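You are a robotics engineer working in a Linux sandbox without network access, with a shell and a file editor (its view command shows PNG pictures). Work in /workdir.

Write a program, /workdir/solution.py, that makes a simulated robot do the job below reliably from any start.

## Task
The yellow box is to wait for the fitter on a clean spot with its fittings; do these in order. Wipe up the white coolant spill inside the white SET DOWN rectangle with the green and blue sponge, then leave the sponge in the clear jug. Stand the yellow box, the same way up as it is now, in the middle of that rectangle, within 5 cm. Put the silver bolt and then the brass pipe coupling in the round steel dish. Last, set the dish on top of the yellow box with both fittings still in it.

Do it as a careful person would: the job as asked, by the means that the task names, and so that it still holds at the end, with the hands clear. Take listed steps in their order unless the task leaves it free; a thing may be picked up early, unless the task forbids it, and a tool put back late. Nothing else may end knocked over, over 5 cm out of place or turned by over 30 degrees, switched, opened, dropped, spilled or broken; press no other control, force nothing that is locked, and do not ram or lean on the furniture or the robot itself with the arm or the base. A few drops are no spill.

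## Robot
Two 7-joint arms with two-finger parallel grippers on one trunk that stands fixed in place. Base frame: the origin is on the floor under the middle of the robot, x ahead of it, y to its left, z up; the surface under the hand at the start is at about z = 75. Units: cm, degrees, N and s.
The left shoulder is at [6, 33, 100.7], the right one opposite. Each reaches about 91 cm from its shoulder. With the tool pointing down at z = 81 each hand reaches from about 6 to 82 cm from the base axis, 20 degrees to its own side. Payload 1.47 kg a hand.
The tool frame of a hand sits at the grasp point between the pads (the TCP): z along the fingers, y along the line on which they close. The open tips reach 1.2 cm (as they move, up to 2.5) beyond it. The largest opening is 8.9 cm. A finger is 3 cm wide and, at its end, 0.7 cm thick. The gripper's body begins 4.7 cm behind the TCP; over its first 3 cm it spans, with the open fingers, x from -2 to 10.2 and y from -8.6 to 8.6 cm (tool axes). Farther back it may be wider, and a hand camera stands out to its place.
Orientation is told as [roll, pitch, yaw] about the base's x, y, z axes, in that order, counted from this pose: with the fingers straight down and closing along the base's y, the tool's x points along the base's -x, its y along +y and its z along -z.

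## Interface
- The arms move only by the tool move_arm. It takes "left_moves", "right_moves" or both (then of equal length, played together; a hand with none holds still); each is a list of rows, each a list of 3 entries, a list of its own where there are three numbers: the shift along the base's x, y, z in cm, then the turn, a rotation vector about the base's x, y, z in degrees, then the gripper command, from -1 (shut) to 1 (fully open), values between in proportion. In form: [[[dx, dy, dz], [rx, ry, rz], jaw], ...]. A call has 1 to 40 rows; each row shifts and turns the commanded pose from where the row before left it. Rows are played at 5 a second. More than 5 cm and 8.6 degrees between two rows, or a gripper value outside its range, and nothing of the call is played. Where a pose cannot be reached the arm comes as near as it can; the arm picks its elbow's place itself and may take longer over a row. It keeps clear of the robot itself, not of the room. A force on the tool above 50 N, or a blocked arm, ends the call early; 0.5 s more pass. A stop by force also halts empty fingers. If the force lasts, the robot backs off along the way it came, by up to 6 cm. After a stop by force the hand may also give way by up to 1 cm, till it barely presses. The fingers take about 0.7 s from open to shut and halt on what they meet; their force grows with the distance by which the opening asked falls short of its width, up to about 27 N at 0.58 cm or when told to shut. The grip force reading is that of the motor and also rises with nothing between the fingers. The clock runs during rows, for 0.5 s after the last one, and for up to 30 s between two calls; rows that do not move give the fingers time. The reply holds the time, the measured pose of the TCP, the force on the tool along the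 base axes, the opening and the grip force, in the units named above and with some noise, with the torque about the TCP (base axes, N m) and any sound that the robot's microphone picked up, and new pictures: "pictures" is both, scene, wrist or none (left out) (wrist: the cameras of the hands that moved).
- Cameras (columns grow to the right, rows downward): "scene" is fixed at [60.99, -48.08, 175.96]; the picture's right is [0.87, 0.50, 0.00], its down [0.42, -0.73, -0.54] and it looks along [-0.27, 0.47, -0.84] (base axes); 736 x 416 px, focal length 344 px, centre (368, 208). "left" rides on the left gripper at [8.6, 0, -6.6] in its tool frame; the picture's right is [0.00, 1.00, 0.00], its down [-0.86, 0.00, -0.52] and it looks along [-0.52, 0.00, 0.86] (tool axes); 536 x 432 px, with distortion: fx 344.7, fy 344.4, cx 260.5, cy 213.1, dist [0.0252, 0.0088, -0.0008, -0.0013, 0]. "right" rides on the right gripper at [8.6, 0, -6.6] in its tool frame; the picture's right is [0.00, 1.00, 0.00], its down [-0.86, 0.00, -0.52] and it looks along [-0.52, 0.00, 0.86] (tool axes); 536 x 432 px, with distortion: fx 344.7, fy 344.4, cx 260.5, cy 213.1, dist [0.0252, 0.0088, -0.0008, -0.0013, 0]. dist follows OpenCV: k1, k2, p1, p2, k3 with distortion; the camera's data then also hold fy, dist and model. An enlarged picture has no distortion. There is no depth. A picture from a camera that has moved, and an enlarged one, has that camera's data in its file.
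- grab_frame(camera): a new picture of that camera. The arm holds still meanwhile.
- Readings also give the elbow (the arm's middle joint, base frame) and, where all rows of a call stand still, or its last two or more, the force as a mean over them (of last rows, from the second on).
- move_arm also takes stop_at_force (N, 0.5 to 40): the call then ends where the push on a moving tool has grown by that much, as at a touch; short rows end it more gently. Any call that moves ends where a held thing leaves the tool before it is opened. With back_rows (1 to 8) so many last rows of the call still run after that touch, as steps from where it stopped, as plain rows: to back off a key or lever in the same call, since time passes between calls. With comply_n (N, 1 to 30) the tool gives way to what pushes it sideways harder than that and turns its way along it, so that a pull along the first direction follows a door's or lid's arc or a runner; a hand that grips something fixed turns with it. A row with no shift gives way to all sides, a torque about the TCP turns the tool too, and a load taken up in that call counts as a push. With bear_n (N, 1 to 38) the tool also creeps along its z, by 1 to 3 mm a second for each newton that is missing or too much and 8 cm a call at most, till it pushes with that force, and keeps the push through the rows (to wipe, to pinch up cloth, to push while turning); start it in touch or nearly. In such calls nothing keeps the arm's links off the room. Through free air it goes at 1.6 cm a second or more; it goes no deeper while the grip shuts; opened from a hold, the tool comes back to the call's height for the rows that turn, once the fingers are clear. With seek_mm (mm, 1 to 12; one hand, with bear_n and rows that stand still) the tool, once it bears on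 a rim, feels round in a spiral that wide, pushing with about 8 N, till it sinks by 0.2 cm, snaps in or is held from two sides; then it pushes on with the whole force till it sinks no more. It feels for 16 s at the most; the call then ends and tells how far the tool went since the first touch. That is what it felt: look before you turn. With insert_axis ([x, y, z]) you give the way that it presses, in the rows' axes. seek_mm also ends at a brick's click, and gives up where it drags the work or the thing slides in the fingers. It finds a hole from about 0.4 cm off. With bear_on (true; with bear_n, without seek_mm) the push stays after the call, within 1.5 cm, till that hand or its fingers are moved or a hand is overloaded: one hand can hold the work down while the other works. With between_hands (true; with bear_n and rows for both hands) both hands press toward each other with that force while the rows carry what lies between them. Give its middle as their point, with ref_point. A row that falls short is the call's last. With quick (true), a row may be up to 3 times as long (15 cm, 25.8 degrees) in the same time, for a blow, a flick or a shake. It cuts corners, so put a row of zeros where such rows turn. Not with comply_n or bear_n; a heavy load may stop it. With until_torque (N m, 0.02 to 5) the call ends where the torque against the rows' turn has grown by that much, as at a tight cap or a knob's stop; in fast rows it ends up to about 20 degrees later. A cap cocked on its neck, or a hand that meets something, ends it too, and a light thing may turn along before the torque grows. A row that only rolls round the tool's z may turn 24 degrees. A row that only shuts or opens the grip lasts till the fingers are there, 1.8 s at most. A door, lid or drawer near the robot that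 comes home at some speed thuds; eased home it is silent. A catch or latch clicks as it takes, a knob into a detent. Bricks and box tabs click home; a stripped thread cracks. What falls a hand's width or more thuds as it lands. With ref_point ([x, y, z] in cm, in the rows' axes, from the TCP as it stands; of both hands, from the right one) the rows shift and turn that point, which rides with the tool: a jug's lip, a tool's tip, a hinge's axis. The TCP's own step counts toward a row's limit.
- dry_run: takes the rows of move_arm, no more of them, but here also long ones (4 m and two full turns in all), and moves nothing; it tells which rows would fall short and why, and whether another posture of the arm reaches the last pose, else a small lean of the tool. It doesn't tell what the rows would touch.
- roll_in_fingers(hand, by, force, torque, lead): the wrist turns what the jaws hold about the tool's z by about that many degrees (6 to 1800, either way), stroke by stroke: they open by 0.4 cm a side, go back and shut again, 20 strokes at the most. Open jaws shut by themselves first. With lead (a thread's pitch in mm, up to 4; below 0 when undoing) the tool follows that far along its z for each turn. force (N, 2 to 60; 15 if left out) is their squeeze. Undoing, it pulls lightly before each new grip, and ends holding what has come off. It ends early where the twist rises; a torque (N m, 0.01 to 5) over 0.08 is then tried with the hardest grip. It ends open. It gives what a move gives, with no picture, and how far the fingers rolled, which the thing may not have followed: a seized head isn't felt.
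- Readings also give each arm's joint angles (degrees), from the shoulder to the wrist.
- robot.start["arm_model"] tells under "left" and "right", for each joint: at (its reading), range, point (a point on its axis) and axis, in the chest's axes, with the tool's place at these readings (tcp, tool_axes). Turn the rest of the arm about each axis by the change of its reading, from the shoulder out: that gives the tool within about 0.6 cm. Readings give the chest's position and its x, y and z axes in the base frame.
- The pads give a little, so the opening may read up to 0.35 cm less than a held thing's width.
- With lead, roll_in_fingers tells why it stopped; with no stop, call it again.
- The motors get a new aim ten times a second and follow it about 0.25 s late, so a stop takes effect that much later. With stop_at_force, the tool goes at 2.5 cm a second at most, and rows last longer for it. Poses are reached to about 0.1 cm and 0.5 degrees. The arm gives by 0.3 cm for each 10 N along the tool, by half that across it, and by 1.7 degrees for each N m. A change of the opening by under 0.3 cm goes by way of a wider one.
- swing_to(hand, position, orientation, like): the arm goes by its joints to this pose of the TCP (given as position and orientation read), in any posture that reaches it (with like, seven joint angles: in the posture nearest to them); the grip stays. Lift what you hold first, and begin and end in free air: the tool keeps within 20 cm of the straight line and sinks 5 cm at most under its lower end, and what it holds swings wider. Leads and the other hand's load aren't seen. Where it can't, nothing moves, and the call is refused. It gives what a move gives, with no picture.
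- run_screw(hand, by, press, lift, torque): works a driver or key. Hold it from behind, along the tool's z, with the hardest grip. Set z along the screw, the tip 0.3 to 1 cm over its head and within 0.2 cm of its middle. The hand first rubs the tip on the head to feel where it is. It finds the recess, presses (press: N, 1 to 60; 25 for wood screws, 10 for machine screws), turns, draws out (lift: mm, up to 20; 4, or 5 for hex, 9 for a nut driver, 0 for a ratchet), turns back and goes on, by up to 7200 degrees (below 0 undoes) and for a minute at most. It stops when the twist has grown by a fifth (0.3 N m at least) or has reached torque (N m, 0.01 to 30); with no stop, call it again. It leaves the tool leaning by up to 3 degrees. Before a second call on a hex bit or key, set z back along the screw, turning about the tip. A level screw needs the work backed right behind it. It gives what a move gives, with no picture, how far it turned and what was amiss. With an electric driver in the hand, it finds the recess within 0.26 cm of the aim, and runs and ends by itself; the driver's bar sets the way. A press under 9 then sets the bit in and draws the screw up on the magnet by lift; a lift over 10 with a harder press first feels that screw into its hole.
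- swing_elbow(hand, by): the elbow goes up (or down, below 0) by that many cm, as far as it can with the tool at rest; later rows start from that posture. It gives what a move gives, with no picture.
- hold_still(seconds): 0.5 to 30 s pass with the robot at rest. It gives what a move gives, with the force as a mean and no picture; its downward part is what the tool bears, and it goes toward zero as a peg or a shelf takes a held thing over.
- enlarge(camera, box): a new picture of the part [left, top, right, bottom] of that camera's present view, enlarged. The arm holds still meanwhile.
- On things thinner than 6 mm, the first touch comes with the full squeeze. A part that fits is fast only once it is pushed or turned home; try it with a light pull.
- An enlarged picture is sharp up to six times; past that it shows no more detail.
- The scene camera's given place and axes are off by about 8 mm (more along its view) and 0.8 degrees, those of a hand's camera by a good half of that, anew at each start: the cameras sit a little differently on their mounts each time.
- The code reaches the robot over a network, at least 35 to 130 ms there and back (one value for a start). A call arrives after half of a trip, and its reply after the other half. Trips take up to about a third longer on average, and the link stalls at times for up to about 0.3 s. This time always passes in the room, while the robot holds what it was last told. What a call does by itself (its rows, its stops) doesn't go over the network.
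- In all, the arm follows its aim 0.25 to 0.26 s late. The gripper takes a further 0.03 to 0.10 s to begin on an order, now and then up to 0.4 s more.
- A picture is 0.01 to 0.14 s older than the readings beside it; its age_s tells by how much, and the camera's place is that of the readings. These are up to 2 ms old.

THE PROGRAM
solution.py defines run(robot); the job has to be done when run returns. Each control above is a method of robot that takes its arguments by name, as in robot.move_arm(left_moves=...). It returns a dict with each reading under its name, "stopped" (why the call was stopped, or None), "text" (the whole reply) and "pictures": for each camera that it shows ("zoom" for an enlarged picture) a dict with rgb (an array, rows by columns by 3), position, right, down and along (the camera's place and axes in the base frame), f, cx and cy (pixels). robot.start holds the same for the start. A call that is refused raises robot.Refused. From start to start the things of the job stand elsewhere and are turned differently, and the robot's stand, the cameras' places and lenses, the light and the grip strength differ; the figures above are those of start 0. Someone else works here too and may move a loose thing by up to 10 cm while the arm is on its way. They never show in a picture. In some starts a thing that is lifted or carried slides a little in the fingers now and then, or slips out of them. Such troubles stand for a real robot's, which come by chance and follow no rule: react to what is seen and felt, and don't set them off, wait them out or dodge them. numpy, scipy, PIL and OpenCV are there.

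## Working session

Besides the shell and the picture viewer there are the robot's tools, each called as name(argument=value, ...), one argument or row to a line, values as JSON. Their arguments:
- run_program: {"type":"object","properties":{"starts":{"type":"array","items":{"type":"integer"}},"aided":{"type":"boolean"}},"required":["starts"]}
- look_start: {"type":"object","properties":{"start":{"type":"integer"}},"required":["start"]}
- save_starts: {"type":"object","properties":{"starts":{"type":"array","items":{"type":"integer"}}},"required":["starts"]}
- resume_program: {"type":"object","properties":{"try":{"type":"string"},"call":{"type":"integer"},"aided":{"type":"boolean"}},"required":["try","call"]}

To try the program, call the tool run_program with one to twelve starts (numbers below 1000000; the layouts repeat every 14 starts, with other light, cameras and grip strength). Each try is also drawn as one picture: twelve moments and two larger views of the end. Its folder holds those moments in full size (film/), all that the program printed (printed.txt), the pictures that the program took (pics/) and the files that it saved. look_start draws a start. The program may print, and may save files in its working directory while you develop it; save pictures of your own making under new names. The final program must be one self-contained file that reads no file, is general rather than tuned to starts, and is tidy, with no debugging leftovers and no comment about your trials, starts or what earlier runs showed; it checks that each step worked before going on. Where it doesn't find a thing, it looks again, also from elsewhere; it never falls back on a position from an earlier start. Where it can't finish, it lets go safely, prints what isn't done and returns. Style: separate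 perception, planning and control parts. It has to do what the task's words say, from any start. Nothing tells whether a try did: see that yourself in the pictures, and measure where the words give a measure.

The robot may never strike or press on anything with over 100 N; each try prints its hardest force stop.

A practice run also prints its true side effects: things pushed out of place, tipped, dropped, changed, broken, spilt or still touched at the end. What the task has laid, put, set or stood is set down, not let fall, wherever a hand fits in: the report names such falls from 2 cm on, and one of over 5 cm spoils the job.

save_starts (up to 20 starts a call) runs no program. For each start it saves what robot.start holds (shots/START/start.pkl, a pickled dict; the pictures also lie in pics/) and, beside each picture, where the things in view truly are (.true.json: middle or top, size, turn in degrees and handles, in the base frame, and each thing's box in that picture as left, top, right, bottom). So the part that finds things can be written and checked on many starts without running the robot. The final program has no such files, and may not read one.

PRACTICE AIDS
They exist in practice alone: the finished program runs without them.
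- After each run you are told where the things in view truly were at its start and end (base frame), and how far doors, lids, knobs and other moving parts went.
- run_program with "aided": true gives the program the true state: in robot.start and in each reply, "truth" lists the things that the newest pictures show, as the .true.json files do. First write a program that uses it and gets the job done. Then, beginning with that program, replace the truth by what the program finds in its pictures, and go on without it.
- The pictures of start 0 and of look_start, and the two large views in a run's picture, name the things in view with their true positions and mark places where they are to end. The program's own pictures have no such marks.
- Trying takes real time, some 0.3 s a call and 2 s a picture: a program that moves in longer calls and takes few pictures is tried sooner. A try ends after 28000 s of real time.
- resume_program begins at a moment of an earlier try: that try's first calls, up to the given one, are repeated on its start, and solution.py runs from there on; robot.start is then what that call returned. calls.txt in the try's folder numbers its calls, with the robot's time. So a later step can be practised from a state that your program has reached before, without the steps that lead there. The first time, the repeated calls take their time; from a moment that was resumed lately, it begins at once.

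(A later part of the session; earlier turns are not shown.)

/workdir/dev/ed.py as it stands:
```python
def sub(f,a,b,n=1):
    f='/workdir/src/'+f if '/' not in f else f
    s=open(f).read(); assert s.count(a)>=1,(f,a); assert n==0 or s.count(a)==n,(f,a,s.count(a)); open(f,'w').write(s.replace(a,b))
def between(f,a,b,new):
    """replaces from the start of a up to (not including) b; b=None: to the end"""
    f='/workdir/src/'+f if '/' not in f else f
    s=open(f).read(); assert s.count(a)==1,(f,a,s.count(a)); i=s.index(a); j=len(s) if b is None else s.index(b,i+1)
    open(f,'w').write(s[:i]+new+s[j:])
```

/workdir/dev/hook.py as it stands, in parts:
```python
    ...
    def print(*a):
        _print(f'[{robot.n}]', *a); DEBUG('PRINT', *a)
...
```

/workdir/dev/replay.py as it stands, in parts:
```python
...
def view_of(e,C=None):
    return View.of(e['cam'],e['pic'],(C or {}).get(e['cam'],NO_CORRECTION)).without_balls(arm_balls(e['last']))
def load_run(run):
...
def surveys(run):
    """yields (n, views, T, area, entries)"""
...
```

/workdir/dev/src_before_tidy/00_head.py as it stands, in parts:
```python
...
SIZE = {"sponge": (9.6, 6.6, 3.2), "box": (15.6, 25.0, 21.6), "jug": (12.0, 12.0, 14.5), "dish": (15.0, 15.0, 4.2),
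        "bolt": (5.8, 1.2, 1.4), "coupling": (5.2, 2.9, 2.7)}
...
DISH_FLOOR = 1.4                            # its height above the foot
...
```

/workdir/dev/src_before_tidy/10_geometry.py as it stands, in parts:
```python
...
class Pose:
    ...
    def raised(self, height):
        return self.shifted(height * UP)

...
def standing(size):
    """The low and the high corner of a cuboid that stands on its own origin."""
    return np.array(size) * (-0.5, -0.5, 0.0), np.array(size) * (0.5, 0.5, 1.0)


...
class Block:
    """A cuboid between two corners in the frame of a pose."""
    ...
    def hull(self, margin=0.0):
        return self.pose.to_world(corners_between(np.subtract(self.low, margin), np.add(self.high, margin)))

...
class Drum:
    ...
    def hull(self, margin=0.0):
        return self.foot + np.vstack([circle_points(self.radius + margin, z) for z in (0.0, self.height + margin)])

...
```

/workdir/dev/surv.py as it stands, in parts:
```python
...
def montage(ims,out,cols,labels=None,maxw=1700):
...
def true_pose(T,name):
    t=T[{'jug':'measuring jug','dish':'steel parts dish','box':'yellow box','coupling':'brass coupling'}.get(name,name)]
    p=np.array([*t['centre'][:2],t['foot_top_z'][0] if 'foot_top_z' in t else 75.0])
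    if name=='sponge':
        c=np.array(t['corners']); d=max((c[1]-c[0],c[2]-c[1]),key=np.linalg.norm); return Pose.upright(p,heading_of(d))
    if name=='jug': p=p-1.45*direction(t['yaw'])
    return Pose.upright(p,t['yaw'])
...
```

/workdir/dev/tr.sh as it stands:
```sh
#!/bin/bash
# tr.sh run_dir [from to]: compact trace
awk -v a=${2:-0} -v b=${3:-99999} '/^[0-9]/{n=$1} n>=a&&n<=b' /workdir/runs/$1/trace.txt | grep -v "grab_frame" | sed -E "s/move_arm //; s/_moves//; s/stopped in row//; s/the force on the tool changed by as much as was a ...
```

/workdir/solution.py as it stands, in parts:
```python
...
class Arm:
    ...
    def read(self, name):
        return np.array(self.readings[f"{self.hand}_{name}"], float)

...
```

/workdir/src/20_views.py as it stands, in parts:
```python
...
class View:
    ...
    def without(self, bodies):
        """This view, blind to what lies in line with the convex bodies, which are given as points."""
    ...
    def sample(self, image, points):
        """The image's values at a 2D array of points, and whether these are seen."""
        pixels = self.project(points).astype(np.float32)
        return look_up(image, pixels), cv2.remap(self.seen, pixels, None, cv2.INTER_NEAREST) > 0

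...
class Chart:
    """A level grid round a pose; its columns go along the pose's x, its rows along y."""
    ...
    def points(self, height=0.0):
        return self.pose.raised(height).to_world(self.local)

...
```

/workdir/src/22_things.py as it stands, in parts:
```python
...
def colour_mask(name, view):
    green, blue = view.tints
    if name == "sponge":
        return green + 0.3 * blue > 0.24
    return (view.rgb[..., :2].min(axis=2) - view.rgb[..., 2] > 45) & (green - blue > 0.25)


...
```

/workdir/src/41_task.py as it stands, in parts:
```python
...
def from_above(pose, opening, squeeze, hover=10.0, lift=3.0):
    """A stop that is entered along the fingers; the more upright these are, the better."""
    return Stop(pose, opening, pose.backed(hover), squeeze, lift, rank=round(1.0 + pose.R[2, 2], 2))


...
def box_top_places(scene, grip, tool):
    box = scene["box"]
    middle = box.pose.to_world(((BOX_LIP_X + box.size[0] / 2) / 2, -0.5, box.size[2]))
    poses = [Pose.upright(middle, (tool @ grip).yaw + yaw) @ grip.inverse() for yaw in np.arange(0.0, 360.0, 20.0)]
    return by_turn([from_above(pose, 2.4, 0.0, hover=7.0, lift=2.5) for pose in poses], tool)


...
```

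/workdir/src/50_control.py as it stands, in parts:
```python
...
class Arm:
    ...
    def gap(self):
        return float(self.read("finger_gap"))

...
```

```bash
cd /workdir && python3 - <<'EOF'
exec(open('/workdir/dev/ed.py').read())
sub('41_task.py','from_above(pose, 2.4, 0.0, hover=7.0, lift=2.5)','from_above(pose, 2.4, 0.0, hover=7.0, lift=4.0)')
EOF
cat > dev/mk.sh <<'EOF'
#!/bin/bash
# mk.sh [extra files]: builds solution.py
cd /workdir
python3 - src/*.py "$@" <<'PY'
import sys
open('solution.py','w').write('\n\n\n'.join(open(f).read().strip('\n') for f in sys.argv[1:])+'\n')
PY
python3 -m py_compile solution.py && wc -l solution.py
EOF
dev/mk.sh dev/spy.py dev/hook.py; (python3 dev/plantest.py 0 1 2 3 4 5 6 > v/p1.txt 2>&1 &); python3 dev/plantest.py 7 8 9 10 11 12 13 > v/p2.txt 2>&1; sleep 10; cat v/p1.txt v/p2.txt | grep -E "NONE|Error|Trace| dish:" | cut -c1-190
```

```text
1930 solution.py
   dish: right [ 31. -32.  79.] tilt20 hd167 sw1 q[-12 -21   5 173  42  34 -31] -> [ 60.   4. 101.] tilt20 hd167 rows24 top104.5 high15 room 1.7/1.7 t1.1
   dish: right [ 36. -44.  79.] tilt20 hd163 sw1 q[-35  -4   6 155  34  38 -41] -> [ 65.   4. 101.] tilt20 hd163 rows28 top104.5 high15 room 1.6/1.6 t0.9
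   dish: right [ 34. -25.  79.] tilt20 hd-124 sw1 q[ 15 -15   2 170 -51  19   9] -> [ 60.  18. 101.] tilt20 hd-64 rows26 top104.5 high15 room 1.6/1.6 t0.1
   dish: right [ 43. -34.  79.] tilt20 hd-142 sw1 q[-12  10   4 137  17  50 -59] -> [ 67.   4. 101.] tilt20 hd178 rows24 top104.5 high15 room 1.7/1.7 t0.7
   dish: right [ 43. -37.  79.] tilt20 hd173 sw1 q[  9   4  -7 146 -32  38  36] -> [ 59.  16. 101.] tilt20 hd-87 rows29 top104.5 high14 room 1.8/1.5 t0.3
   wipe: NONE t0.0
   dish: right [ 39. -21.  79.] tilt20 hd110 sw1 q[ 20  10   0 136   0  54  90] -> [ 55.  19. 101.] tilt20 hd-70 rows33 top105.0 high31 room 1.0/1.0 t1.1
   dish: right [ 31. -31.  79.] tilt20 hd-161 sw1 q[ 18 -21  -5 173 -42  34  31] -> [ 55.  13. 101.] tilt20 hd-101 rows26 top104.5 high15 room 1.6/1.6 t0.1
   dish: right [ 28. -41.  79.] tilt20 hd146 sw1 q[-35 -24   5 175  41  35 -31] -> [ 53.   8. 101.] tilt20 hd146 rows28 top105.0 high26 room 1.8/1.8 t0.3
   dish: right [ 40. -40.  79.] tilt20 hd150 sw1 q[-22  -3   5 156  43  29 -25] -> [ 63.  10. 101.] tilt20 hd150 rows27 top104.5 high15 room 2.1/2.1 t0.1
   dish: right [ 44. -37.  79.] tilt20 hd-63 sw1 q[   1   13   -2  131  -11   54 -110] -> [ 64.  10. 101.] tilt20 hd157 rows27 top105.0 high25 room 1.0/1.0 t1.0
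   wipe: NONE t0.0
   dish: right [23. -5. 79.] tilt20 hd-125 sw1 q[ 72  -2  -6 154 -34  38  40] -> [ 51.  21. 101.] tilt20 hd-85 rows22 top104.5 high14 room 1.7/1.5 t0.1
   dish: right [ 35. -45.  79.] tilt20 hd160 sw1 q[-37  -4   6 155  34  38 -41] -> [ 59.  10. 101.] tilt20 hd160 rows29 top104.6 high15 room 1.8/1.8 t0.7
   dish: right [ 40. -45.  79.] tilt20 hd-142 sw1 q[-26  11   2 134  11  53 -70] -> [ 64.  10. 101.] tilt20 hd158 rows29 top104.5 high15 room 1.6/1.6 t1.2
   dish: right [ 30. -47.  79.] tilt20 hd154 sw1 q[-51 -10  10 162  35  39 -44] -> [ 59.  10. 101.] tilt20 hd154 rows30 top104.5 high15 room 1.5/1.5 t1.6
```

run_program(
  starts=[33,38,39,40,41,42,43,44,45,46,47,48],
  aided=true,
)

```text
start 33: the program ran to its end; ended at 1073 s after 455 calls; force stops 0; side effects: none; picture: runs/014_start33/film.png
truly, at the start (base frame, cm): sponge middle [56.4, -9.0, 76.6]; measuring jug middle [31.2, 19.0, 82.2], turned -103.0 degrees; yellow box middle [57.0, -27.2, 85.8], turned 0.0 degrees; fixture table set-down area top [61.0, 22.0, 75.0], turned 180.0 degrees; bolt middle [28.5, -7.7, 75.9], turned 27.0 degrees; steel parts dish middle [31.7, -23.8, 77.1], turned 90.0 degrees; brass coupling middle [46.9, -6.1, 76.4], turned 84.0 degrees
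truly, at the end (base frame, cm): sponge middle [31.4, 20.3, 80.1]; measuring jug middle [31.1, 18.9, 82.2], turned -103.0 degrees; yellow box middle [60.7, 22.2, 85.8], turned -7.0 degrees; bolt middle [30.2, -23.1, 77.3], turned 23.0 degrees; steel parts dish middle [31.9, -25.1, 77.1], turned 98.0 degrees; brass coupling middle [29.9, -27.9, 77.8], turned 60.0 degrees
truly, parts that move: outer green start button slides from 0 (shut) to 4 (open) mm: -0 at the start, -0 to -0 on the way, -0 at the end; blue reset button slides from 0 (shut) to 4 (open) mm: -0 at the start, -0 to -0 on the way, -0 at the end; red emergency stop slides from 0 (shut) to 8 (open) mm: 0 at the start, 0 to 0 on the way, 0 at the end; power switch turns from 0 (shut) to 90 (open) degrees: 90 at the start, 90 to 90 on the way, 90 at the end
[204] Setback: the box isn't where it was.
[234] Setback: the box isn't where it was.
[264] Setback: the box isn't where it was.
[294] Setback: the box isn't where it was.
[324] Setback: the box isn't where it was.
[354] Setback: the box isn't where it was.
[384] Setback: the box isn't where it was.
[414] Setback: the box isn't where it was.
[444] Setback: the box isn't where it was.
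[455] Not done: the dish is not on the box.

start 38: the program ran to its end; ended at 599 s after 264 calls; force stops 0; side effects: none; picture: runs/014_start38/film.png
truly, at the start (base frame, cm): sponge middle [57.9, -4.5, 76.6]; measuring jug middle [29.8, 25.0, 82.2], turned 57.0 degrees; yellow box middle [52.0, -23.2, 85.8], turned 0.0 degrees; fixture table set-down area top [56.0, 22.0, 75.0], turned 180.0 degrees; bolt middle [48.2, 1.6, 75.9], turned 147.0 degrees; steel parts dish middle [29.4, -9.7, 77.1], turned -141.0 degrees; brass coupling middle [35.9, 8.9, 76.4], turned -39.0 degrees
truly, at the end (base frame, cm): sponge middle [29.0, 23.8, 80.1]; measuring jug middle [29.8, 25.0, 82.2], turned 57.0 degrees; yellow box middle [57.7, 22.1, 85.8], turned 8.0 degrees; bolt middle [58.2, 18.3, 98.9], turned -177.0 degrees; steel parts dish middle [58.2, 21.6, 98.7], turned -102.0 degrees; brass coupling middle [58.2, 23.2, 99.4], turned 0.0 degrees
truly, parts that move: outer green start button slides from 0 (shut) to 4 (open) mm: -0 at the start, -0 to -0 on the way, -0 at the end; blue reset button slides from 0 (shut) to 4 (open) mm: -0 at the start, -0 to -0 on the way, -0 at the end; red emergency stop slides from 0 (shut) to 8 (open) mm: 0 at the start, 0 to 0 on the way, 0 at the end; power switch turns from 0 (shut) to 90 (open) degrees: 90 at the start, 90 to 90 on the way, 90 at the end
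[29] Setback: the bolt isn't in the hand.
[264] The job is done.

start 39: the program ran to its end; ended at 560 s after 241 calls; force stops 0; side effects: none; picture: runs/014_start39/film.png
truly, at the start (base frame, cm): sponge middle [61.3, 1.9, 76.6]; measuring jug middle [32.4, 25.4, 82.2], turned 28.0 degrees; yellow box middle [62.7, -20.5, 85.8], turned 0.0 degrees; fixture table set-down area top [61.0, 17.0, 75.0], turned 180.0 degrees; bolt middle [39.5, -9.4, 75.9], turned 60.0 degrees; steel parts dish middle [37.7, -38.4, 77.1], turned -144.0 degrees; brass coupling middle [44.3, 7.5, 76.4], turned -34.0 degrees
truly, at the end (base frame, cm): sponge middle [31.3, 24.5, 80.1]; measuring jug middle [32.4, 25.3, 82.2], turned 28.0 degrees; yellow box middle [61.7, 17.2, 85.8], turned -1.0 degrees; bolt middle [60.6, 19.2, 98.9], turned 63.0 degrees; steel parts dish middle [62.4, 16.5, 98.7], turned -145.0 degrees; brass coupling middle [64.4, 16.3, 99.4], turned -111.0 degrees
truly, parts that move: outer green start button slides from 0 (shut) to 4 (open) mm: -0 at the start, -0 to -0 on the way, -0 at the end; blue reset button slides from 0 (shut) to 4 (open) mm: -0 at the start, -0 to -0 on the way, -0 at the end; red emergency stop slides from 0 (shut) to 8 (open) mm: 0 at the start, 0 to 0 on the way, 0 at the end; power switch turns from 0 (shut) to 90 (open) degrees: 90 at the start, 90 to 90 on the way, 90 at the end
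[118] Setback: the bolt isn't in the hand.
[202] Setback: the dish isn't in the hand.
[241] The job is done.

start 40: the program ran to its end; ended at 492 s after 213 calls; force stops 0; side effects: none; picture: runs/014_start40/film.png
truly, at the start (base frame, cm): sponge middle [53.5, -13.1, 76.6]; measuring jug middle [37.4, 33.6, 82.2], turned -4.0 degrees; yellow box middle [62.0, -32.1, 85.8], turned 0.0 degrees; fixture table set-down area top [66.0, 17.0, 75.0], turned 180.0 degrees; bolt middle [45.5, -23.9, 75.9], turned -32.0 degrees; steel parts dish middle [35.9, -39.1, 77.1], turned 7.0 degrees; brass coupling middle [40.3, -9.6, 76.4], turned 111.0 degrees
truly, at the end (base frame, cm): sponge middle [36.0, 33.8, 80.1]; measuring jug middle [37.4, 33.6, 82.2], turned -4.0 degrees; yellow box middle [65.9, 17.2, 85.8], turned 1.0 degrees; bolt middle [69.1, 14.2, 98.9], turned 45.0 degrees; steel parts dish middle [66.3, 16.7, 98.7], turned 85.0 degrees; brass coupling middle [66.7, 16.6, 99.4], turned 175.0 degrees
truly, parts that move: outer green start button slides from 0 (shut) to 4 (open) mm: -0 at the start, -0 to -0 on the way, -0 at the end; blue reset button slides from 0 (shut) to 4 (open) mm: -0 at the start, -0 to -0 on the way, -0 at the end; red emergency stop slides from 0 (shut) to 8 (open) mm: 0 at the start, 0 to 0 on the way, 0 at the end; power switch turns from 0 (shut) to 90 (open) degrees: 90 at the start, 90 to 90 on the way, 90 at the end
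[213] The job is done.

start 41: the program ran to its end; ended at 444 s after 191 calls; force stops 0; side effects: none; picture: runs/014_start41/film.png
truly, at the start (base frame, cm): sponge middle [57.4, -11.2, 76.6]; measuring jug middle [33.1, 38.4, 82.2], turned -157.0 degrees; yellow box middle [57.0, -30.6, 85.8], turned 0.0 degrees; fixture table set-down area top [61.0, 17.0, 75.0], turned -180.0 degrees; bolt middle [31.3, -13.4, 75.9], turned 61.0 degrees; steel parts dish middle [33.2, -40.9, 77.1], turned -174.0 degrees; brass coupling middle [28.1, 17.3, 76.4], turned 85.0 degrees
truly, at the end (base frame, cm): sponge middle [34.3, 39.0, 80.1]; measuring jug middle [33.1, 38.4, 82.2], turned -156.0 degrees; yellow box middle [61.3, 17.1, 85.8], turned 1.0 degrees; bolt middle [59.1, 18.4, 98.9], turned 57.0 degrees; steel parts dish middle [61.8, 16.3, 98.7], turned -175.0 degrees; brass coupling middle [63.2, 15.5, 99.4], turned 69.0 degrees
truly, parts that move: outer green start button slides from 0 (shut) to 4 (open) mm: -0 at the start, -0 to -0 on the way, -0 at the end; blue reset button slides from 0 (shut) to 4 (open) mm: -0 at the start, -0 to -0 on the way, -0 at the end; red emergency stop slides from 0 (shut) to 8 (open) mm: 0 at the start, 0 to 0 on the way, 0 at the end; power switch turns from 0 (shut) to 90 (open) degrees: 90 at the start, 90 to 90 on the way, 90 at the end
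[191] The job is done.

start 42: the program ran to its end; ended at 511 s after 219 calls; force stops 0; side effects: none; picture: runs/014_start42/film.png
truly, at the start (base frame, cm): sponge middle [48.2, 9.2, 76.6]; measuring jug middle [44.0, 39.7, 82.2], turned 76.0 degrees; yellow box middle [57.0, -31.4, 85.8], turned 0.0 degrees; fixture table set-down area top [61.0, 12.0, 75.0], turned 180.0 degrees; bolt middle [35.6, 12.3, 75.9], turned -127.0 degrees; steel parts dish middle [32.4, -25.1, 77.1], turned 119.0 degrees; brass coupling middle [51.2, -6.2, 76.4], turned -65.0 degrees
truly, at the end (base frame, cm): sponge middle [43.6, 38.2, 80.1]; measuring jug middle [44.0, 39.7, 82.2], turned 77.0 degrees; yellow box middle [61.2, 12.2, 85.8], turned 0.0 degrees; bolt middle [60.6, 8.8, 98.9], turned -26.0 degrees; steel parts dish middle [61.8, 12.0, 98.7], turned -141.0 degrees; brass coupling middle [62.5, 13.6, 99.4], turned -11.0 degrees
truly, parts that move: outer green start button slides from 0 (shut) to 4 (open) mm: -0 at the start, -0 to -0 on the way, -0 at the end; blue reset button slides from 0 (shut) to 4 (open) mm: -0 at the start, -0 to -0 on the way, -0 at the end; red emergency stop slides from 0 (shut) to 8 (open) mm: 0 at the start, 0 to 0 on the way, 0 at the end; power switch turns from 0 (shut) to 90 (open) degrees: 90 at the start, 90 to 90 on the way, 90 at the end; inner green start button slides from 0 (shut) to 4 (open) mm: -0 at the start, -0 to -0 on the way, -0 at the end
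[219] The job is done.

start 43: the program ran to its end; ended at 553 s after 242 calls; force stops 0; side effects: none; picture: runs/014_start43/film.png
truly, at the start (base frame, cm): sponge middle [69.2, -11.1, 76.6]; measuring jug middle [36.9, 11.7, 82.2], turned -91.0 degrees; yellow box middle [62.0, -36.8, 85.8], turned 0.0 degrees; fixture table set-down area top [66.0, 12.0, 75.0], turned 180.0 degrees; bolt middle [42.9, -18.5, 75.9], turned -61.0 degrees; steel parts dish middle [37.8, -36.7, 77.1], turned 120.0 degrees; brass coupling middle [52.5, -17.3, 76.4], turned -149.0 degrees
truly, at the end (base frame, cm): sponge middle [37.0, 13.2, 80.1]; measuring jug middle [36.9, 11.7, 82.2], turned -91.0 degrees; yellow box middle [66.3, 12.1, 85.8], turned -8.0 degrees; bolt middle [66.8, 8.1, 98.9], turned -1.0 degrees; steel parts dish middle [66.7, 11.4, 98.7], turned -180.0 degrees; brass coupling middle [67.2, 13.1, 99.3], turned -22.0 degrees
truly, parts that move: outer green start button slides from 0 (shut) to 4 (open) mm: -0 at the start, -0 to -0 on the way, -0 at the end; blue reset button slides from 0 (shut) to 4 (open) mm: -0 at the start, -0 to -0 on the way, -0 at the end; red emergency stop slides from 0 (shut) to 8 (open) mm: 0 at the start, 0 to 0 on the way, 0 at the end
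[174] Setback: the coupling isn't in the hand.
[242] The job is done.

start 44: the program ran to its end; ended at 916 s after 386 calls; force stops 0; side effects: none; picture: runs/014_start44/film.png
truly, at the start (base frame, cm): sponge middle [52.2, 27.3, 76.6]; measuring jug middle [37.2, 16.8, 82.2], turned 88.0 degrees; yellow box middle [62.0, -25.7, 85.8], turned 0.0 degrees; fixture table set-down area top [66.0, 22.0, 75.0], turned 180.0 degrees; bolt middle [38.6, -7.7, 75.9], turned 178.0 degrees; steel parts dish middle [40.4, -29.3, 77.1], turned 54.0 degrees; brass coupling middle [48.5, -7.9, 76.4], turned 98.0 degrees
truly, at the end (base frame, cm): sponge middle [37.2, 15.3, 80.1]; measuring jug middle [37.3, 16.8, 82.2], turned 88.0 degrees; yellow box middle [67.8, 19.4, 85.8], turned -9.0 degrees; fixture table set-down area top [66.0, 22.0, 75.0], turned 180.0 degrees; bolt middle [72.7, 20.6, 98.9], turned 100.0 degrees; steel parts dish middle [67.8, 19.4, 98.7], turned -39.0 degrees; brass coupling middle [69.3, 20.7, 99.4], turned 51.0 degrees
truly, parts that move: outer green start button slides from 0 (shut) to 4 (open) mm: -0 at the start, -0 to -0 on the way, -0 at the end; blue reset button slides from 0 (shut) to 4 (open) mm: -0 at the start, -0 to -0 on the way, -0 at the end; red emergency stop slides from 0 (shut) to 8 (open) mm: 0 at the start, 0 to 0 on the way, 0 at the end; power switch turns from 0 (shut) to 90 (open) degrees: 90 at the start, 90 to 90 on the way, 90 at the end
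[111] Setback: the box isn't in the hand.
[218] Setback: the bolt isn't to be seen.
[239] Setback: the bolt isn't to be seen.
[260] Setback: the bolt isn't to be seen.
[281] Setback: the bolt isn't to be seen.
[302] Setback: the bolt isn't to be seen.
[323] Setback: the bolt isn't to be seen.
[344] Setback: the bolt isn't to be seen.
[365] Setback: the bolt isn't to be seen.
[386] Not done: the bolt is not in the dish.

start 45: the program ran to its end; ended at 553 s after 241 calls; force stops 0; side effects: none; picture: runs/014_start45/film.png
truly, at the start (base frame, cm): sponge middle [50.3, 3.7, 76.6]; measuring jug middle [41.8, 24.0, 82.2], turned 132.0 degrees; yellow box middle [62.0, -32.8, 85.8], turned 0.0 degrees; fixture table set-down area top [66.0, 12.0, 75.0], turned 180.0 degrees; bolt middle [45.9, -13.3, 75.9], turned 125.0 degrees; steel parts dish middle [38.3, -28.3, 77.1], turned -116.0 degrees; brass coupling middle [35.6, 4.9, 76.4], turned 143.0 degrees
truly, at the end (base frame, cm): sponge middle [42.7, 22.7, 80.1]; measuring jug middle [41.8, 23.9, 82.2], turned 132.0 degrees; yellow box middle [66.0, 12.2, 85.8], turned 1.0 degrees; bolt middle [65.9, 14.7, 98.9], turned 79.0 degrees; steel parts dish middle [65.2, 11.6, 98.7], turned -146.0 degrees; brass coupling middle [69.0, 13.6, 99.4], turned 114.0 degrees
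truly, parts that move: outer green start button slides from 0 (shut) to 4 (open) mm: -0 at the start, -0 to -0 on the way, -0 at the end; blue reset button slides from 0 (shut) to 4 (open) mm: -0 at the start, -0 to -0 on the way, -0 at the end; red emergency stop slides from 0 (shut) to 8 (open) mm: 0 at the start, 0 to 0 on the way, 0 at the end; power switch turns from 0 (shut) to 90 (open) degrees: 90 at the start, 90 to 90 on the way, 90 at the end
[118] Setback: the bolt isn't in the hand.
[202] Setback: the dish isn't in the hand.
[241] The job is done.

start 46: the program ran to its end; ended at 453 s after 191 calls; force stops 0; side effects: none; picture: runs/014_start46/film.png
truly, at the start (base frame, cm): sponge middle [56.8, -7.7, 76.6]; measuring jug middle [41.8, 33.4, 82.2], turned -111.0 degrees; yellow box middle [62.0, -31.6, 85.8], turned 0.0 degrees; fixture table set-down area top [66.0, 17.0, 75.0], turned -180.0 degrees; bolt middle [34.9, -3.2, 75.9], turned -116.0 degrees; steel parts dish middle [42.0, -44.1, 77.1], turned 105.0 degrees; brass coupling middle [34.0, 6.9, 76.4], turned 5.0 degrees
truly, at the end (base frame, cm): sponge middle [42.5, 35.0, 80.1]; measuring jug middle [41.8, 33.5, 82.2], turned -110.0 degrees; yellow box middle [65.9, 17.5, 85.8], turned 0.0 degrees; bolt middle [66.1, 13.7, 98.9], turned -15.0 degrees; steel parts dish middle [66.5, 17.0, 98.7], turned -154.0 degrees; brass coupling middle [66.8, 18.9, 99.4], turned 1.0 degrees
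truly, parts that move: outer green start button slides from 0 (shut) to 4 (open) mm: -0 at the start, -0 to -0 on the way, -0 at the end; blue reset button slides from 0 (shut) to 4 (open) mm: -0 at the start, -0 to -0 on the way, -0 at the end; red emergency stop slides from 0 (shut) to 8 (open) mm: 0 at the start, 0 to 0 on the way, 0 at the end
[191] The job is done.

start 47: the program ran to its end; ended at 548 s after 237 calls; force stops 0; side effects: none; picture: runs/014_start47/film.png
truly, at the start (base frame, cm): sponge middle [56.4, -9.0, 76.6]; measuring jug middle [31.2, 19.0, 82.2], turned -103.0 degrees; yellow box middle [57.0, -27.2, 85.8], turned 0.0 degrees; fixture table set-down area top [61.0, 22.0, 75.0], turned 180.0 degrees; bolt middle [28.5, -7.7, 75.9], turned 27.0 degrees; steel parts dish middle [31.7, -23.8, 77.1], turned 90.0 degrees; brass coupling middle [46.9, -6.1, 76.4], turned 84.0 degrees
truly, at the end (base frame, cm): sponge middle [31.2, 20.4, 80.1]; measuring jug middle [31.1, 18.9, 82.2], turned -103.0 degrees; yellow box middle [61.1, 21.9, 85.8], turned -7.0 degrees; bolt middle [62.7, 23.8, 98.9], turned -26.0 degrees; steel parts dish middle [61.7, 21.0, 98.7], turned 52.0 degrees; brass coupling middle [61.3, 19.0, 99.4], turned 4.0 degrees
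truly, parts that move: outer green start button slides from 0 (shut) to 4 (open) mm: -0 at the start, -0 to -0 on the way, -0 at the end; blue reset button slides from 0 (shut) to 4 (open) mm: -0 at the start, -0 to -0 on the way, -0 at the end; red emergency stop slides from 0 (shut) to 8 (open) mm: 0 at the start, 0 to 0 on the way, 0 at the end; power switch turns from 0 (shut) to 90 (open) degrees: 90 at the start, 90 to 90 on the way, 90 at the end
[169] Setback: the coupling isn't in the hand.
[237] The job is done.

start 48: the program ran to its end; ended at 517 s after 215 calls; force stops 0; side effects: none; picture: runs/014_start48/film.png
truly, at the start (base frame, cm): sponge middle [52.0, -6.1, 76.6]; measuring jug middle [43.0, 36.9, 82.2], turned 159.0 degrees; yellow box middle [57.0, -36.0, 85.8], turned 0.0 degrees; fixture table set-down area top [61.0, 12.0, 75.0], turned 180.0 degrees; bolt middle [42.9, -12.5, 75.9], turned -98.0 degrees; steel parts dish middle [33.1, -38.2, 77.1], turned -78.0 degrees; brass coupling middle [54.2, -15.3, 76.4], turned 16.0 degrees
truly, at the end (base frame, cm): sponge middle [44.4, 36.2, 80.1]; measuring jug middle [43.1, 36.8, 82.2], turned 159.0 degrees; yellow box middle [60.8, 12.1, 85.8], turned 9.0 degrees; bolt middle [60.9, 8.7, 98.9], turned -20.0 degrees; steel parts dish middle [61.4, 11.8, 98.7], turned 2.0 degrees; brass coupling middle [62.7, 13.3, 99.4], turned 155.0 degrees
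truly, parts that move: outer green start button slides from 0 (shut) to 4 (open) mm: -0 at the start, -0 to -0 on the way, -0 at the end; blue reset button slides from 0 (shut) to 4 (open) mm: -0 at the start, -0 to -0 on the way, -0 at the end; red emergency stop slides from 0 (shut) to 8 (open) mm: 0 at the start, 0 to 0 on the way, 0 at the end; power switch turns from 0 (shut) to 90 (open) degrees: 90 at the start, 90 to 90 on the way, 90 at the end; inner green start button slides from 0 (shut) to 4 (open) mm: -0 at the start, -0 to -0 on the way, -0 at the end
[91] Setback: the coupling isn't in the hand.
[215] The job is done.
```

```bash
cd /workdir && W=150 dev/tr.sh 014_start33 186 204 | grep -v swing_to | sed -E 's/ q\[[^]]*\]?//; s/hold_still.* r p/hold r p/' | head -24; python3 - <<'EOF'
exec(open('/workdir/dev/replay.py').read())
L=load_run('014_start33'); S=[e for e in L if e['cam']=='scene' and 180<e['n']<204]
print([e['n'] for e in S])
b,a=view_of(S[0]),view_of(S[1]); T=S[1]['T']
body=Block(true_pose(T,'box'),*standing(SIZE['box']))
near = a.without([body.hull(12.0)]).seen < a.seen
unknown = (b.seen == 0) | (b.rgb[..., :2].min(axis=2) > 225)
was = cv2.dilate((colour_mask('box', b) | unknown).astype(np.uint8), np.ones((5, 5), np.uint8))
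fresh = (colour_mask('box', a) & near & (was == 0)).astype(np.uint8)
fresh=cv2.morphologyEx(fresh, cv2.MORPH_OPEN, np.ones((3, 3), np.uint8)); print(fresh.sum())
m=a.rgb.copy(); m[fresh>0]=(255,0,0); m[a.seen==0]*=0.5
c=lambda im: cv2.resize(np.clip(im[130:350,330:600],0,255).astype(np.uint8),None,fx=2,fy=2)
montage([c(b.rgb),c(a.rgb),c(m)],'/workdir/v/a.png',3)
EOF
```

```text
187 t426.9 {'right': 5, F: 8.0} r p[39.64,-31.09,88.44] o[-20.0,0.0,-130.7] F[-0.6,1.2,0.3] gap8.82 g0.0
   # again (last [31.6, -24.0]) dish 0.57@[31.7,-23.8]
189 t428.9 {'right': 5} r p[39.63,-31.1,88.45] o[-20.0,0.0,-130.7] F[0.2,0.1,0.4] gap3.0 g0.0
190 t429.6 {'right': 1} r p[39.71,-30.89,88.35] o[-20.0,0.0,-130.7] F[-0.2,-0.8,0.3] gap3.0 g0.1
191 t435.4 {'right': 26, F: 5.0} r p[37.11,-28.76,78.95] o[-20.0,0.0,-130.6] F[0.7,-0.1,-0.3] gap3.0 g0.1
192 t437.1 {'right': 4} r p[37.03,-28.66,79.01] o[-20.2,-0.3,-130.7] F[-1.8,2.3,2.3] gap0.61 g26.4
193 t438.5 {'right': 3} r p[37.23,-28.82,81.99] o[-20.0,-0.1,-130.6] F[0.0,0.0,-4.4] gap0.61 g27.0
      TRUTH bolt [30.7, -21.1, 77.3] -> [30.9, -21.3, 80.2] yaw 15.0 tilt 1
      TRUTH steel parts dish [31.6, -24.0, 77.1] -> [31.8, -24.2, 80.0] yaw 92.0 tilt 1
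      TRUTH brass coupling [32.9, -25.2, 77.8] -> [33.1, -25.4, 80.7] yaw 55.0 tilt 1
194 t439.8 hold r p[37.23,-28.
195 t446.2 {'right': 25} r p[60.11,14.36,104.98] o[-19.8,-0.4,169.2] F[-0.3,0.0,-4.5] gap0.61 g26.8
      TRUTH bolt [30.9, -21.3, 80.2] -> [63.3, 23.7, 103.1] yaw -44.0 tilt 1
      TRUTH steel parts dish [31.8, -24.2, 80.0] -> [61.5, 21.4, 103.0] yaw 32.0 tilt 1
      TRUTH brass coupling [33.1, -25.4, 80.7] -> [60.8, 19.7, 103.6] yaw -4.0 tilt 1
196 t447.5 hold r p[60.11,14
   # spread
198 t449.0 hold r p[60.11,14.
199 t455.3 {'right': 25} r p[37.2,-28.65,82.09] o[-19.9,0.0,-130.7] F[-0.3,0.0,-4.9] gap0.61 g26.9
      TRUTH bolt [63.3, 23.7, 103.2] -> [30.9, -20.9, 80.2] yaw 15.0 tilt 1
      TRUTH steel parts dish [61.5, 21.3, 103.0] -> [31.8, -24.0, 80.1] yaw 92.0 tilt 1
      TRUTH brass coupling [60.8, 19.7, 103.7] -> [33.0, -25.3, 80.8] yaw 55.0 tilt 1
200 t458.0 {'right': 15, F: 3.5} r p[37.23,-28.71,79.05] o[-20.4,0.0,-130.8] F[0.4,-0.1,-2.8] gap0.61 g26.3 STOP  11: TOUCH
      TRUTH bolt [30.9, -20.9, 80.2] -> [31.0, -20.9, 77.3] yaw 15.0 tilt 0
[185, 197]
273
```

View /workdir/v/a.png

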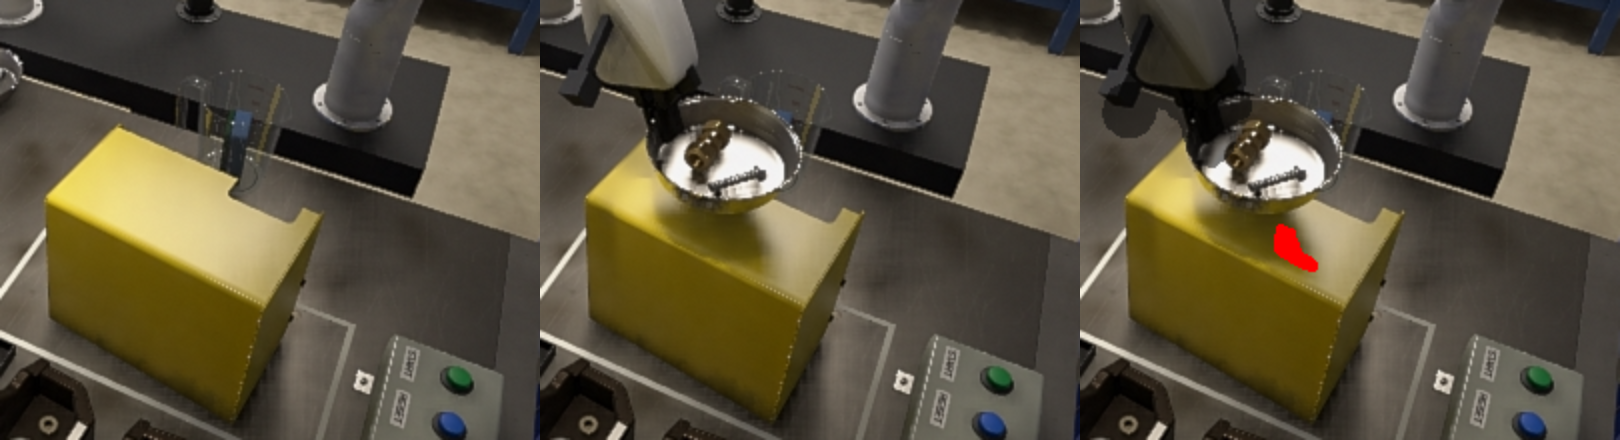

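```bash
cd /workdir && W=260 dev/tr.sh 014_start44 165 220 | grep -v swing_to | sed -E 's/ q\[[^]]*\]?//; s/hold_still.* r p/hold r p/' | cut -c1-260 | head -40; python3 - <<'EOF'
exec(open('/workdir/dev/replay.py').read())
for n,views,T,area,g,C in surveys('014_start44'):
    if 195<n<215:
        d=true_pose(T,'dish'); ch=Chart(d.raised(DISH_FLOOR),(18,18),0.06)
        print(n,len(views),T['bolt']['centre'],T['brass coupling']['centre'],d.p)
        montage([np.where(v.sample(v.rgb,ch.points(0.7))[1][...,None],1,0.4)*v.sample(v.rgb,ch.points(0.7))[0] for v in views],'/workdir/v/a.png',5)
EOF
```

```text
165 t390.9 {'right': 22, F: 3.5} r p[39.27,-30.6,79.01] o[-0.1,-0.1,142.3] F[-0.2,0.6,-0.1] gap3.05 g27.5 STOP  19: TOUCH
      TRUTH brass coupling [39.4, -30.9, 84.3] -> [39.6, -30.8, 77.8] yaw 142.0 tilt 0
166 t393.2 {'right': 3} r p[39.14,-30.61,79.01] o[-0.1,-0.1,142.3] F[-0.1,0.1,-0.3] gap3.86 g0.2
167 t395.6 {'right': 8} r p[38.93,-30.6,106.03] o[0.1,0.1,142.8] F[-1.5,0.1,0.6] gap3.86 g0.1
168 t397.7 {'right': 5} r p[38.94,-30.59,105.99] o[0.2,0.1,142.8] F[0.2,0.7,-0.6] gap8.86 g0.1
   # scene box 0.98@[67.9,19.4] sponge 0.62@[35.4,12.1] dish 0.58@[40.3,-29.3] /0.19@[53.9,20.8] jug 0.33@[37.3,15.3] coupling 0.01@[58.1,12.4] /0.49@[39.6,-30.7] bolt 0.22@[57.6,29.2] /0.65@[40.2,-26.1]
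   # undone ['dish'] spill 0
   # errand dish box right [ 46.3 -33.4  79. ] [ -7.  17.   2. 126.  11.  55. -69.]
182 t435.0 {'right': 5, F: 8.0} r p[49.19,-35.12,88.15] o[-20.0,-0.1,-123.9] F[-0.5,0.6,-0.8] gap8.86 g0.2
   # again (last [40.3, -29.3]) dish 0.59@[40.1,-29.3]
184 t437.2 {'right': 5} r p[49.2,-35.13,88.19] o[-20.0,-0.1,-123.9] F[-0.5,0.7,-0.1] gap2.95 g0.0
185 t438.0 {'right': 1} r p[49.06,-35.16,88.32] o[-19.9,-0.1,-123.9] F[0.3,-0.1,0.1] gap2.95 g0.1
186 t443.9 {'right': 26, F: 5.0} r p[46.25,-33.35,78.92] o[-20.0,-0.1,-123.9] F[0.7,-0.6,-0.5] gap2.95 g0.0
187 t445.7 {'right': 4} r p[46.25,-33.34,78.93] o[-19.9,-0.2,-124.0] F[-0.4,1.4,1.1] gap0.42 g26.0
188 t446.9 {'right': 3} r p[46.15,-33.39,81.88] o[-19.5,-0.1,-123.9] F[0.1,-0.4,-4.0] gap0.42 g25.9
      TRUTH bolt [40.0, -26.1, 77.3] -> [39.8, -26.3, 80.0] yaw 180.0 tilt 2
      TRUTH steel parts dish [40.4, -29.3, 77.1] -> [40.2, -29.5, 79.8] yaw 55.0 tilt 2
      TRUTH brass coupling [39.6, -30.8, 77.8] -> [39.5, -31.0, 80.5] yaw 144.0 tilt 2
189 t448.4 hold r p[46.23,-33.38,81.89] o[-20.0,0.1,-123.9] F[0.0,0.8,-4.4] T[-0.16,-0.26,-0.01] gap0.42 g26.0 q[-7,13,2,125,11,60,-68]
190 t455.3 {'right': 29} r p[63.36,13.39,104.68] o[-19.5,-0.2,136.0] F[1.1,0.0,-5.1] gap0.36 g25.5
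      TRUTH bolt [39.9, -26.3, 80.0] -> [72.9, 20.1, 101.0] yaw 96.0 tilt 10
      TRUTH steel parts dish [40.3, -29.5, 79.9] -> [68.0, 19.1, 101.6] yaw -41.0 tilt 10
      TRUTH brass coupling [39.5, -31.0, 80.5] -> [69.6, 20.4, 102.1] yaw 44.0 tilt 10
191 t456.8 hold r p[63.32,13.34,104.63] o[-19.9,-0.2,136.0] F[0.2,0.8,-4.3] T[-0.21,0.24,0.01] gap0.36 g25.7 q[38,43,0,49,3,68,82]
193 t459.0 {'right': 17, F: 3.5} r p[63.41,13.5,102.35] o[-20.0,-0.2,136.0] F[-0.6,-0.3,-3.6] gap0.33 g25.7 STOP  7: TOUCH
      TRUTH bolt [72.9, 20.1, 101.0] -> [73.0, 20.2, 98.9] yaw 96.0 tilt 9
      TRUTH steel parts dish [67.9, 19.1, 101.6] -> [68.1, 19.3, 99.4] yaw -41.0 tilt 10
      TRUTH brass coupling [69.6, 20.3, 102.1] -> [69.7, 20.5, 99.9] yaw 44.0 tilt 10
194 t460.4 {'right': 3} r p[63.51,13.55,102.46] o[-20.0,-0.2,136.0] F[0.8,-0.6,-0.2] gap2.42 g0.0
      TRUTH bolt [73.0, 20.2, 98.9] -> [72.7, 20.6, 98.9] yaw 100.0 tilt 0
      TRUTH steel parts dish [68.1, 19.3, 99.4] -> [67.8, 19.4, 98.7] yaw -39.0 tilt 0
      TRUTH brass coupling [69.7, 20.5, 99.9] -> [69.3, 20.7, 99.4] yaw 51.0 tilt 0
195 t462.4 {'right': 3} r p[62.05,11.7,108.84] o[-20.1,0.4,136.0] F[-0.5,-0.1,0.3] gap2.42 g0.1
196 t465.4 {'right': 5} r p[62.05,11.7,108.97] o[-20.1,0.3,136.0] F[1.1,-0.2,0.3] gap8.86 g0.1
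   # scene box 0.81@[68.0,19.3] sponge 0.58@[35.5,12.1] dish 0.24@[73.1,54.5] /0.39@[67.8,19.3] jug 0.33@[37.3,15.3] coupling 0.00@[59.5,28.7] /0.75@[69.3,20.9] bolt 0.19@[58.8,48.9] /0.09@[62.1,20.6]
   # scene box 0.79@[67.9,19.4] sponge 0.71@[37.3,15.2] dish 0.27@[63.4,12.1] /0.51@[68.3,19.1] jug 0.30@[37.3,15.3] coupling 0.00@[56.8,12.6] /0.74@[69.2,20.9] bolt 0.28@[59.8,28.7] /0.05@[73.1,23.8]
   # undone ['bolt'] spill 0
   # PRINT Setback: the bolt isn't to be seen.
199 8 [72.7, 20.6, 98.9] [69.3, 20.7, 99.4] [67.8 19.4 96.6]
```

View /workdir/v/a.png

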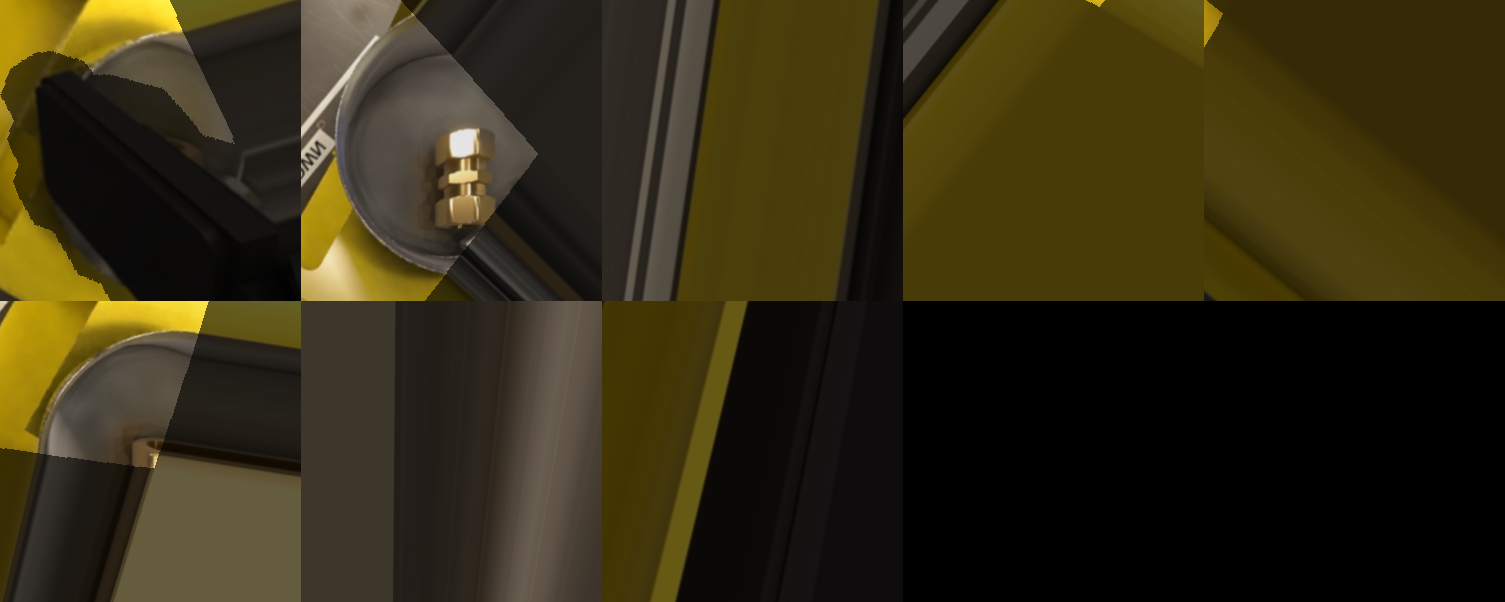

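```bash
cd /workdir && cat > dev/why.py <<'EOF'
import re,sys
for f in sys.argv[1:]:
    L=open(f'/workdir/runs/{f}/trace.txt').read().split('\n'); start=0; last=None
    for i,l in enumerate(L):
        if l.startswith('   # errand'): start=i
        if 'PRINT Setback' in l and 'to be seen' not in l and l!=last:
            last=l; hand=L[start].split()[4][0]; o=[]
            for m in L[start+1:i]:
                g=re.search(rf' {hand} p\[(\S+),(\S+),(\S+)\] o\S+ F\[\S+,\S+,(\S+)\] T\S+ gap(\S+) g(\S+)',m)
                if g and 'swing' not in m and (float(g[6])>2 or 'STOP' in m or 'force' in m): o.append(f"{m.split()[0]}{'H' if 'hold' in m else ''}{'!' if 'STOP' in m else ''}:z{float(g[3]):.0f}/w{-float(g[4]):.0f}/{g[5]}")
                t=re.search(r'TRUTH (?:\w+ )*?(\w+) \[(.*)\] -> \[(.*)\] yaw \S+ tilt (\S+)',m)
                if t and t[1] in l+L[start]:
                    a,b=eval(t[2]),eval(t[3]); o.append(f"<{t[1]} d{((a[0]-b[0])**2+(a[1]-b[1])**2)**.5:.0f} z{b[2]} t{t[4]}>")
            print(f[4:],l[19:60],'|',' '.join(o[:16]))
EOF
python3 dev/why.py 014_start{38,39,43,44,45,47,48}
```

```text
start38  the bolt isn't in the hand. | 18:z88/w-0/8.87 22:z78/w-1/3.63 <bolt d7 z75.9 t0> 23:z78/w0/0.03 24:z81/w-0/0.03 25H:z81/w0/0.03 26H:z81/w0/0.03 27:z106/w1/0.03
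start39  the bolt isn't in the hand. | 107:z88/w-0/8.9 111:z78/w-0/3.57 112:z78/w-0/0.96 113:z81/w0/0.0 <bolt d0 z75.9 t0> 114H:z81/w0/0.0 115H:z81/w0/0.0 116!:z81/w0/0.0
start39  the dish isn't in the hand. | 189:z88/w1/8.87 193:z79/w1/3.02 194:z79/w-2/0.48 195:z82/w-0/0.4 <dish d0 z79.0 t3> 196H:z82/w1/0.4 197H:z82/w0/0.4 198!:z80/w-1/0.4 <dish d0 z77.1 t1>
start43  the coupling isn't in the hand. | 163:z88/w0/8.87 167:z78/w-0/5.35 168:z78/w-1/3.07 169:z81/w-1/1.62 <coupling d1 z76.3 t61> 170H:z81/w-0/0.0 171H:z81/w-0/0.0 172!:z81/w-1/0.0
start44  the box isn't in the hand. | 96:z97/w0/8.87 99:z96/w-1/2.95 101:z96/w1/0.2 102:z98/w10/0.2 <box d1 z86.8 t2> 103H:z98/w11/0.2 104:z97/w4/0.2 <box d46 z86.6 t2> 105H:z98/w4/0.2 106H:z98/w4/0.2 107!:z96/w-1/0.2 <box d0 z85.8 t0>
start45  the bolt isn't in the hand. | 107:z88/w-0/8.89 111:z78/w1/3.57 <bolt d9 z75.9 t0> 112:z78/w0/0.0 113:z81/w-0/0.0 114H:z80/w1/0.0 115H:z80/w0/0.0 116:z106/w1/0.0
start45  the dish isn't in the hand. | 189:z88/w-0/8.9 193:z79/w0/2.96 194:z79/w-2/0.56 195:z82/w-0/0.7 <dish d0 z77.8 t9> 196H:z82/w0/0.7 197H:z82/w0/0.7 198!:z80/w-1/0.5 <dish d0 z77.1 t0>
start47  the coupling isn't in the hand. | 158:z88/w-0/8.91 162:z78/w1/5.26 <coupling d9 z76.4 t0> 163:z78/w-0/0.0 164:z81/w1/0.0 165H:z81/w-1/0.0 166H:z81/w1/0.0 167:z106/w-0/0.0
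start48  the coupling isn't in the hand. | 80:z87/w0/8.91 84:z78/w-0/7.61 <coupling d8 z76.4 t0> 85:z78/w-0/0.02 86:z80/w-0/0.02 87H:z80/w-0/0.02 88H:z80/w-0/0.02 89:z106/w1/0.02
```

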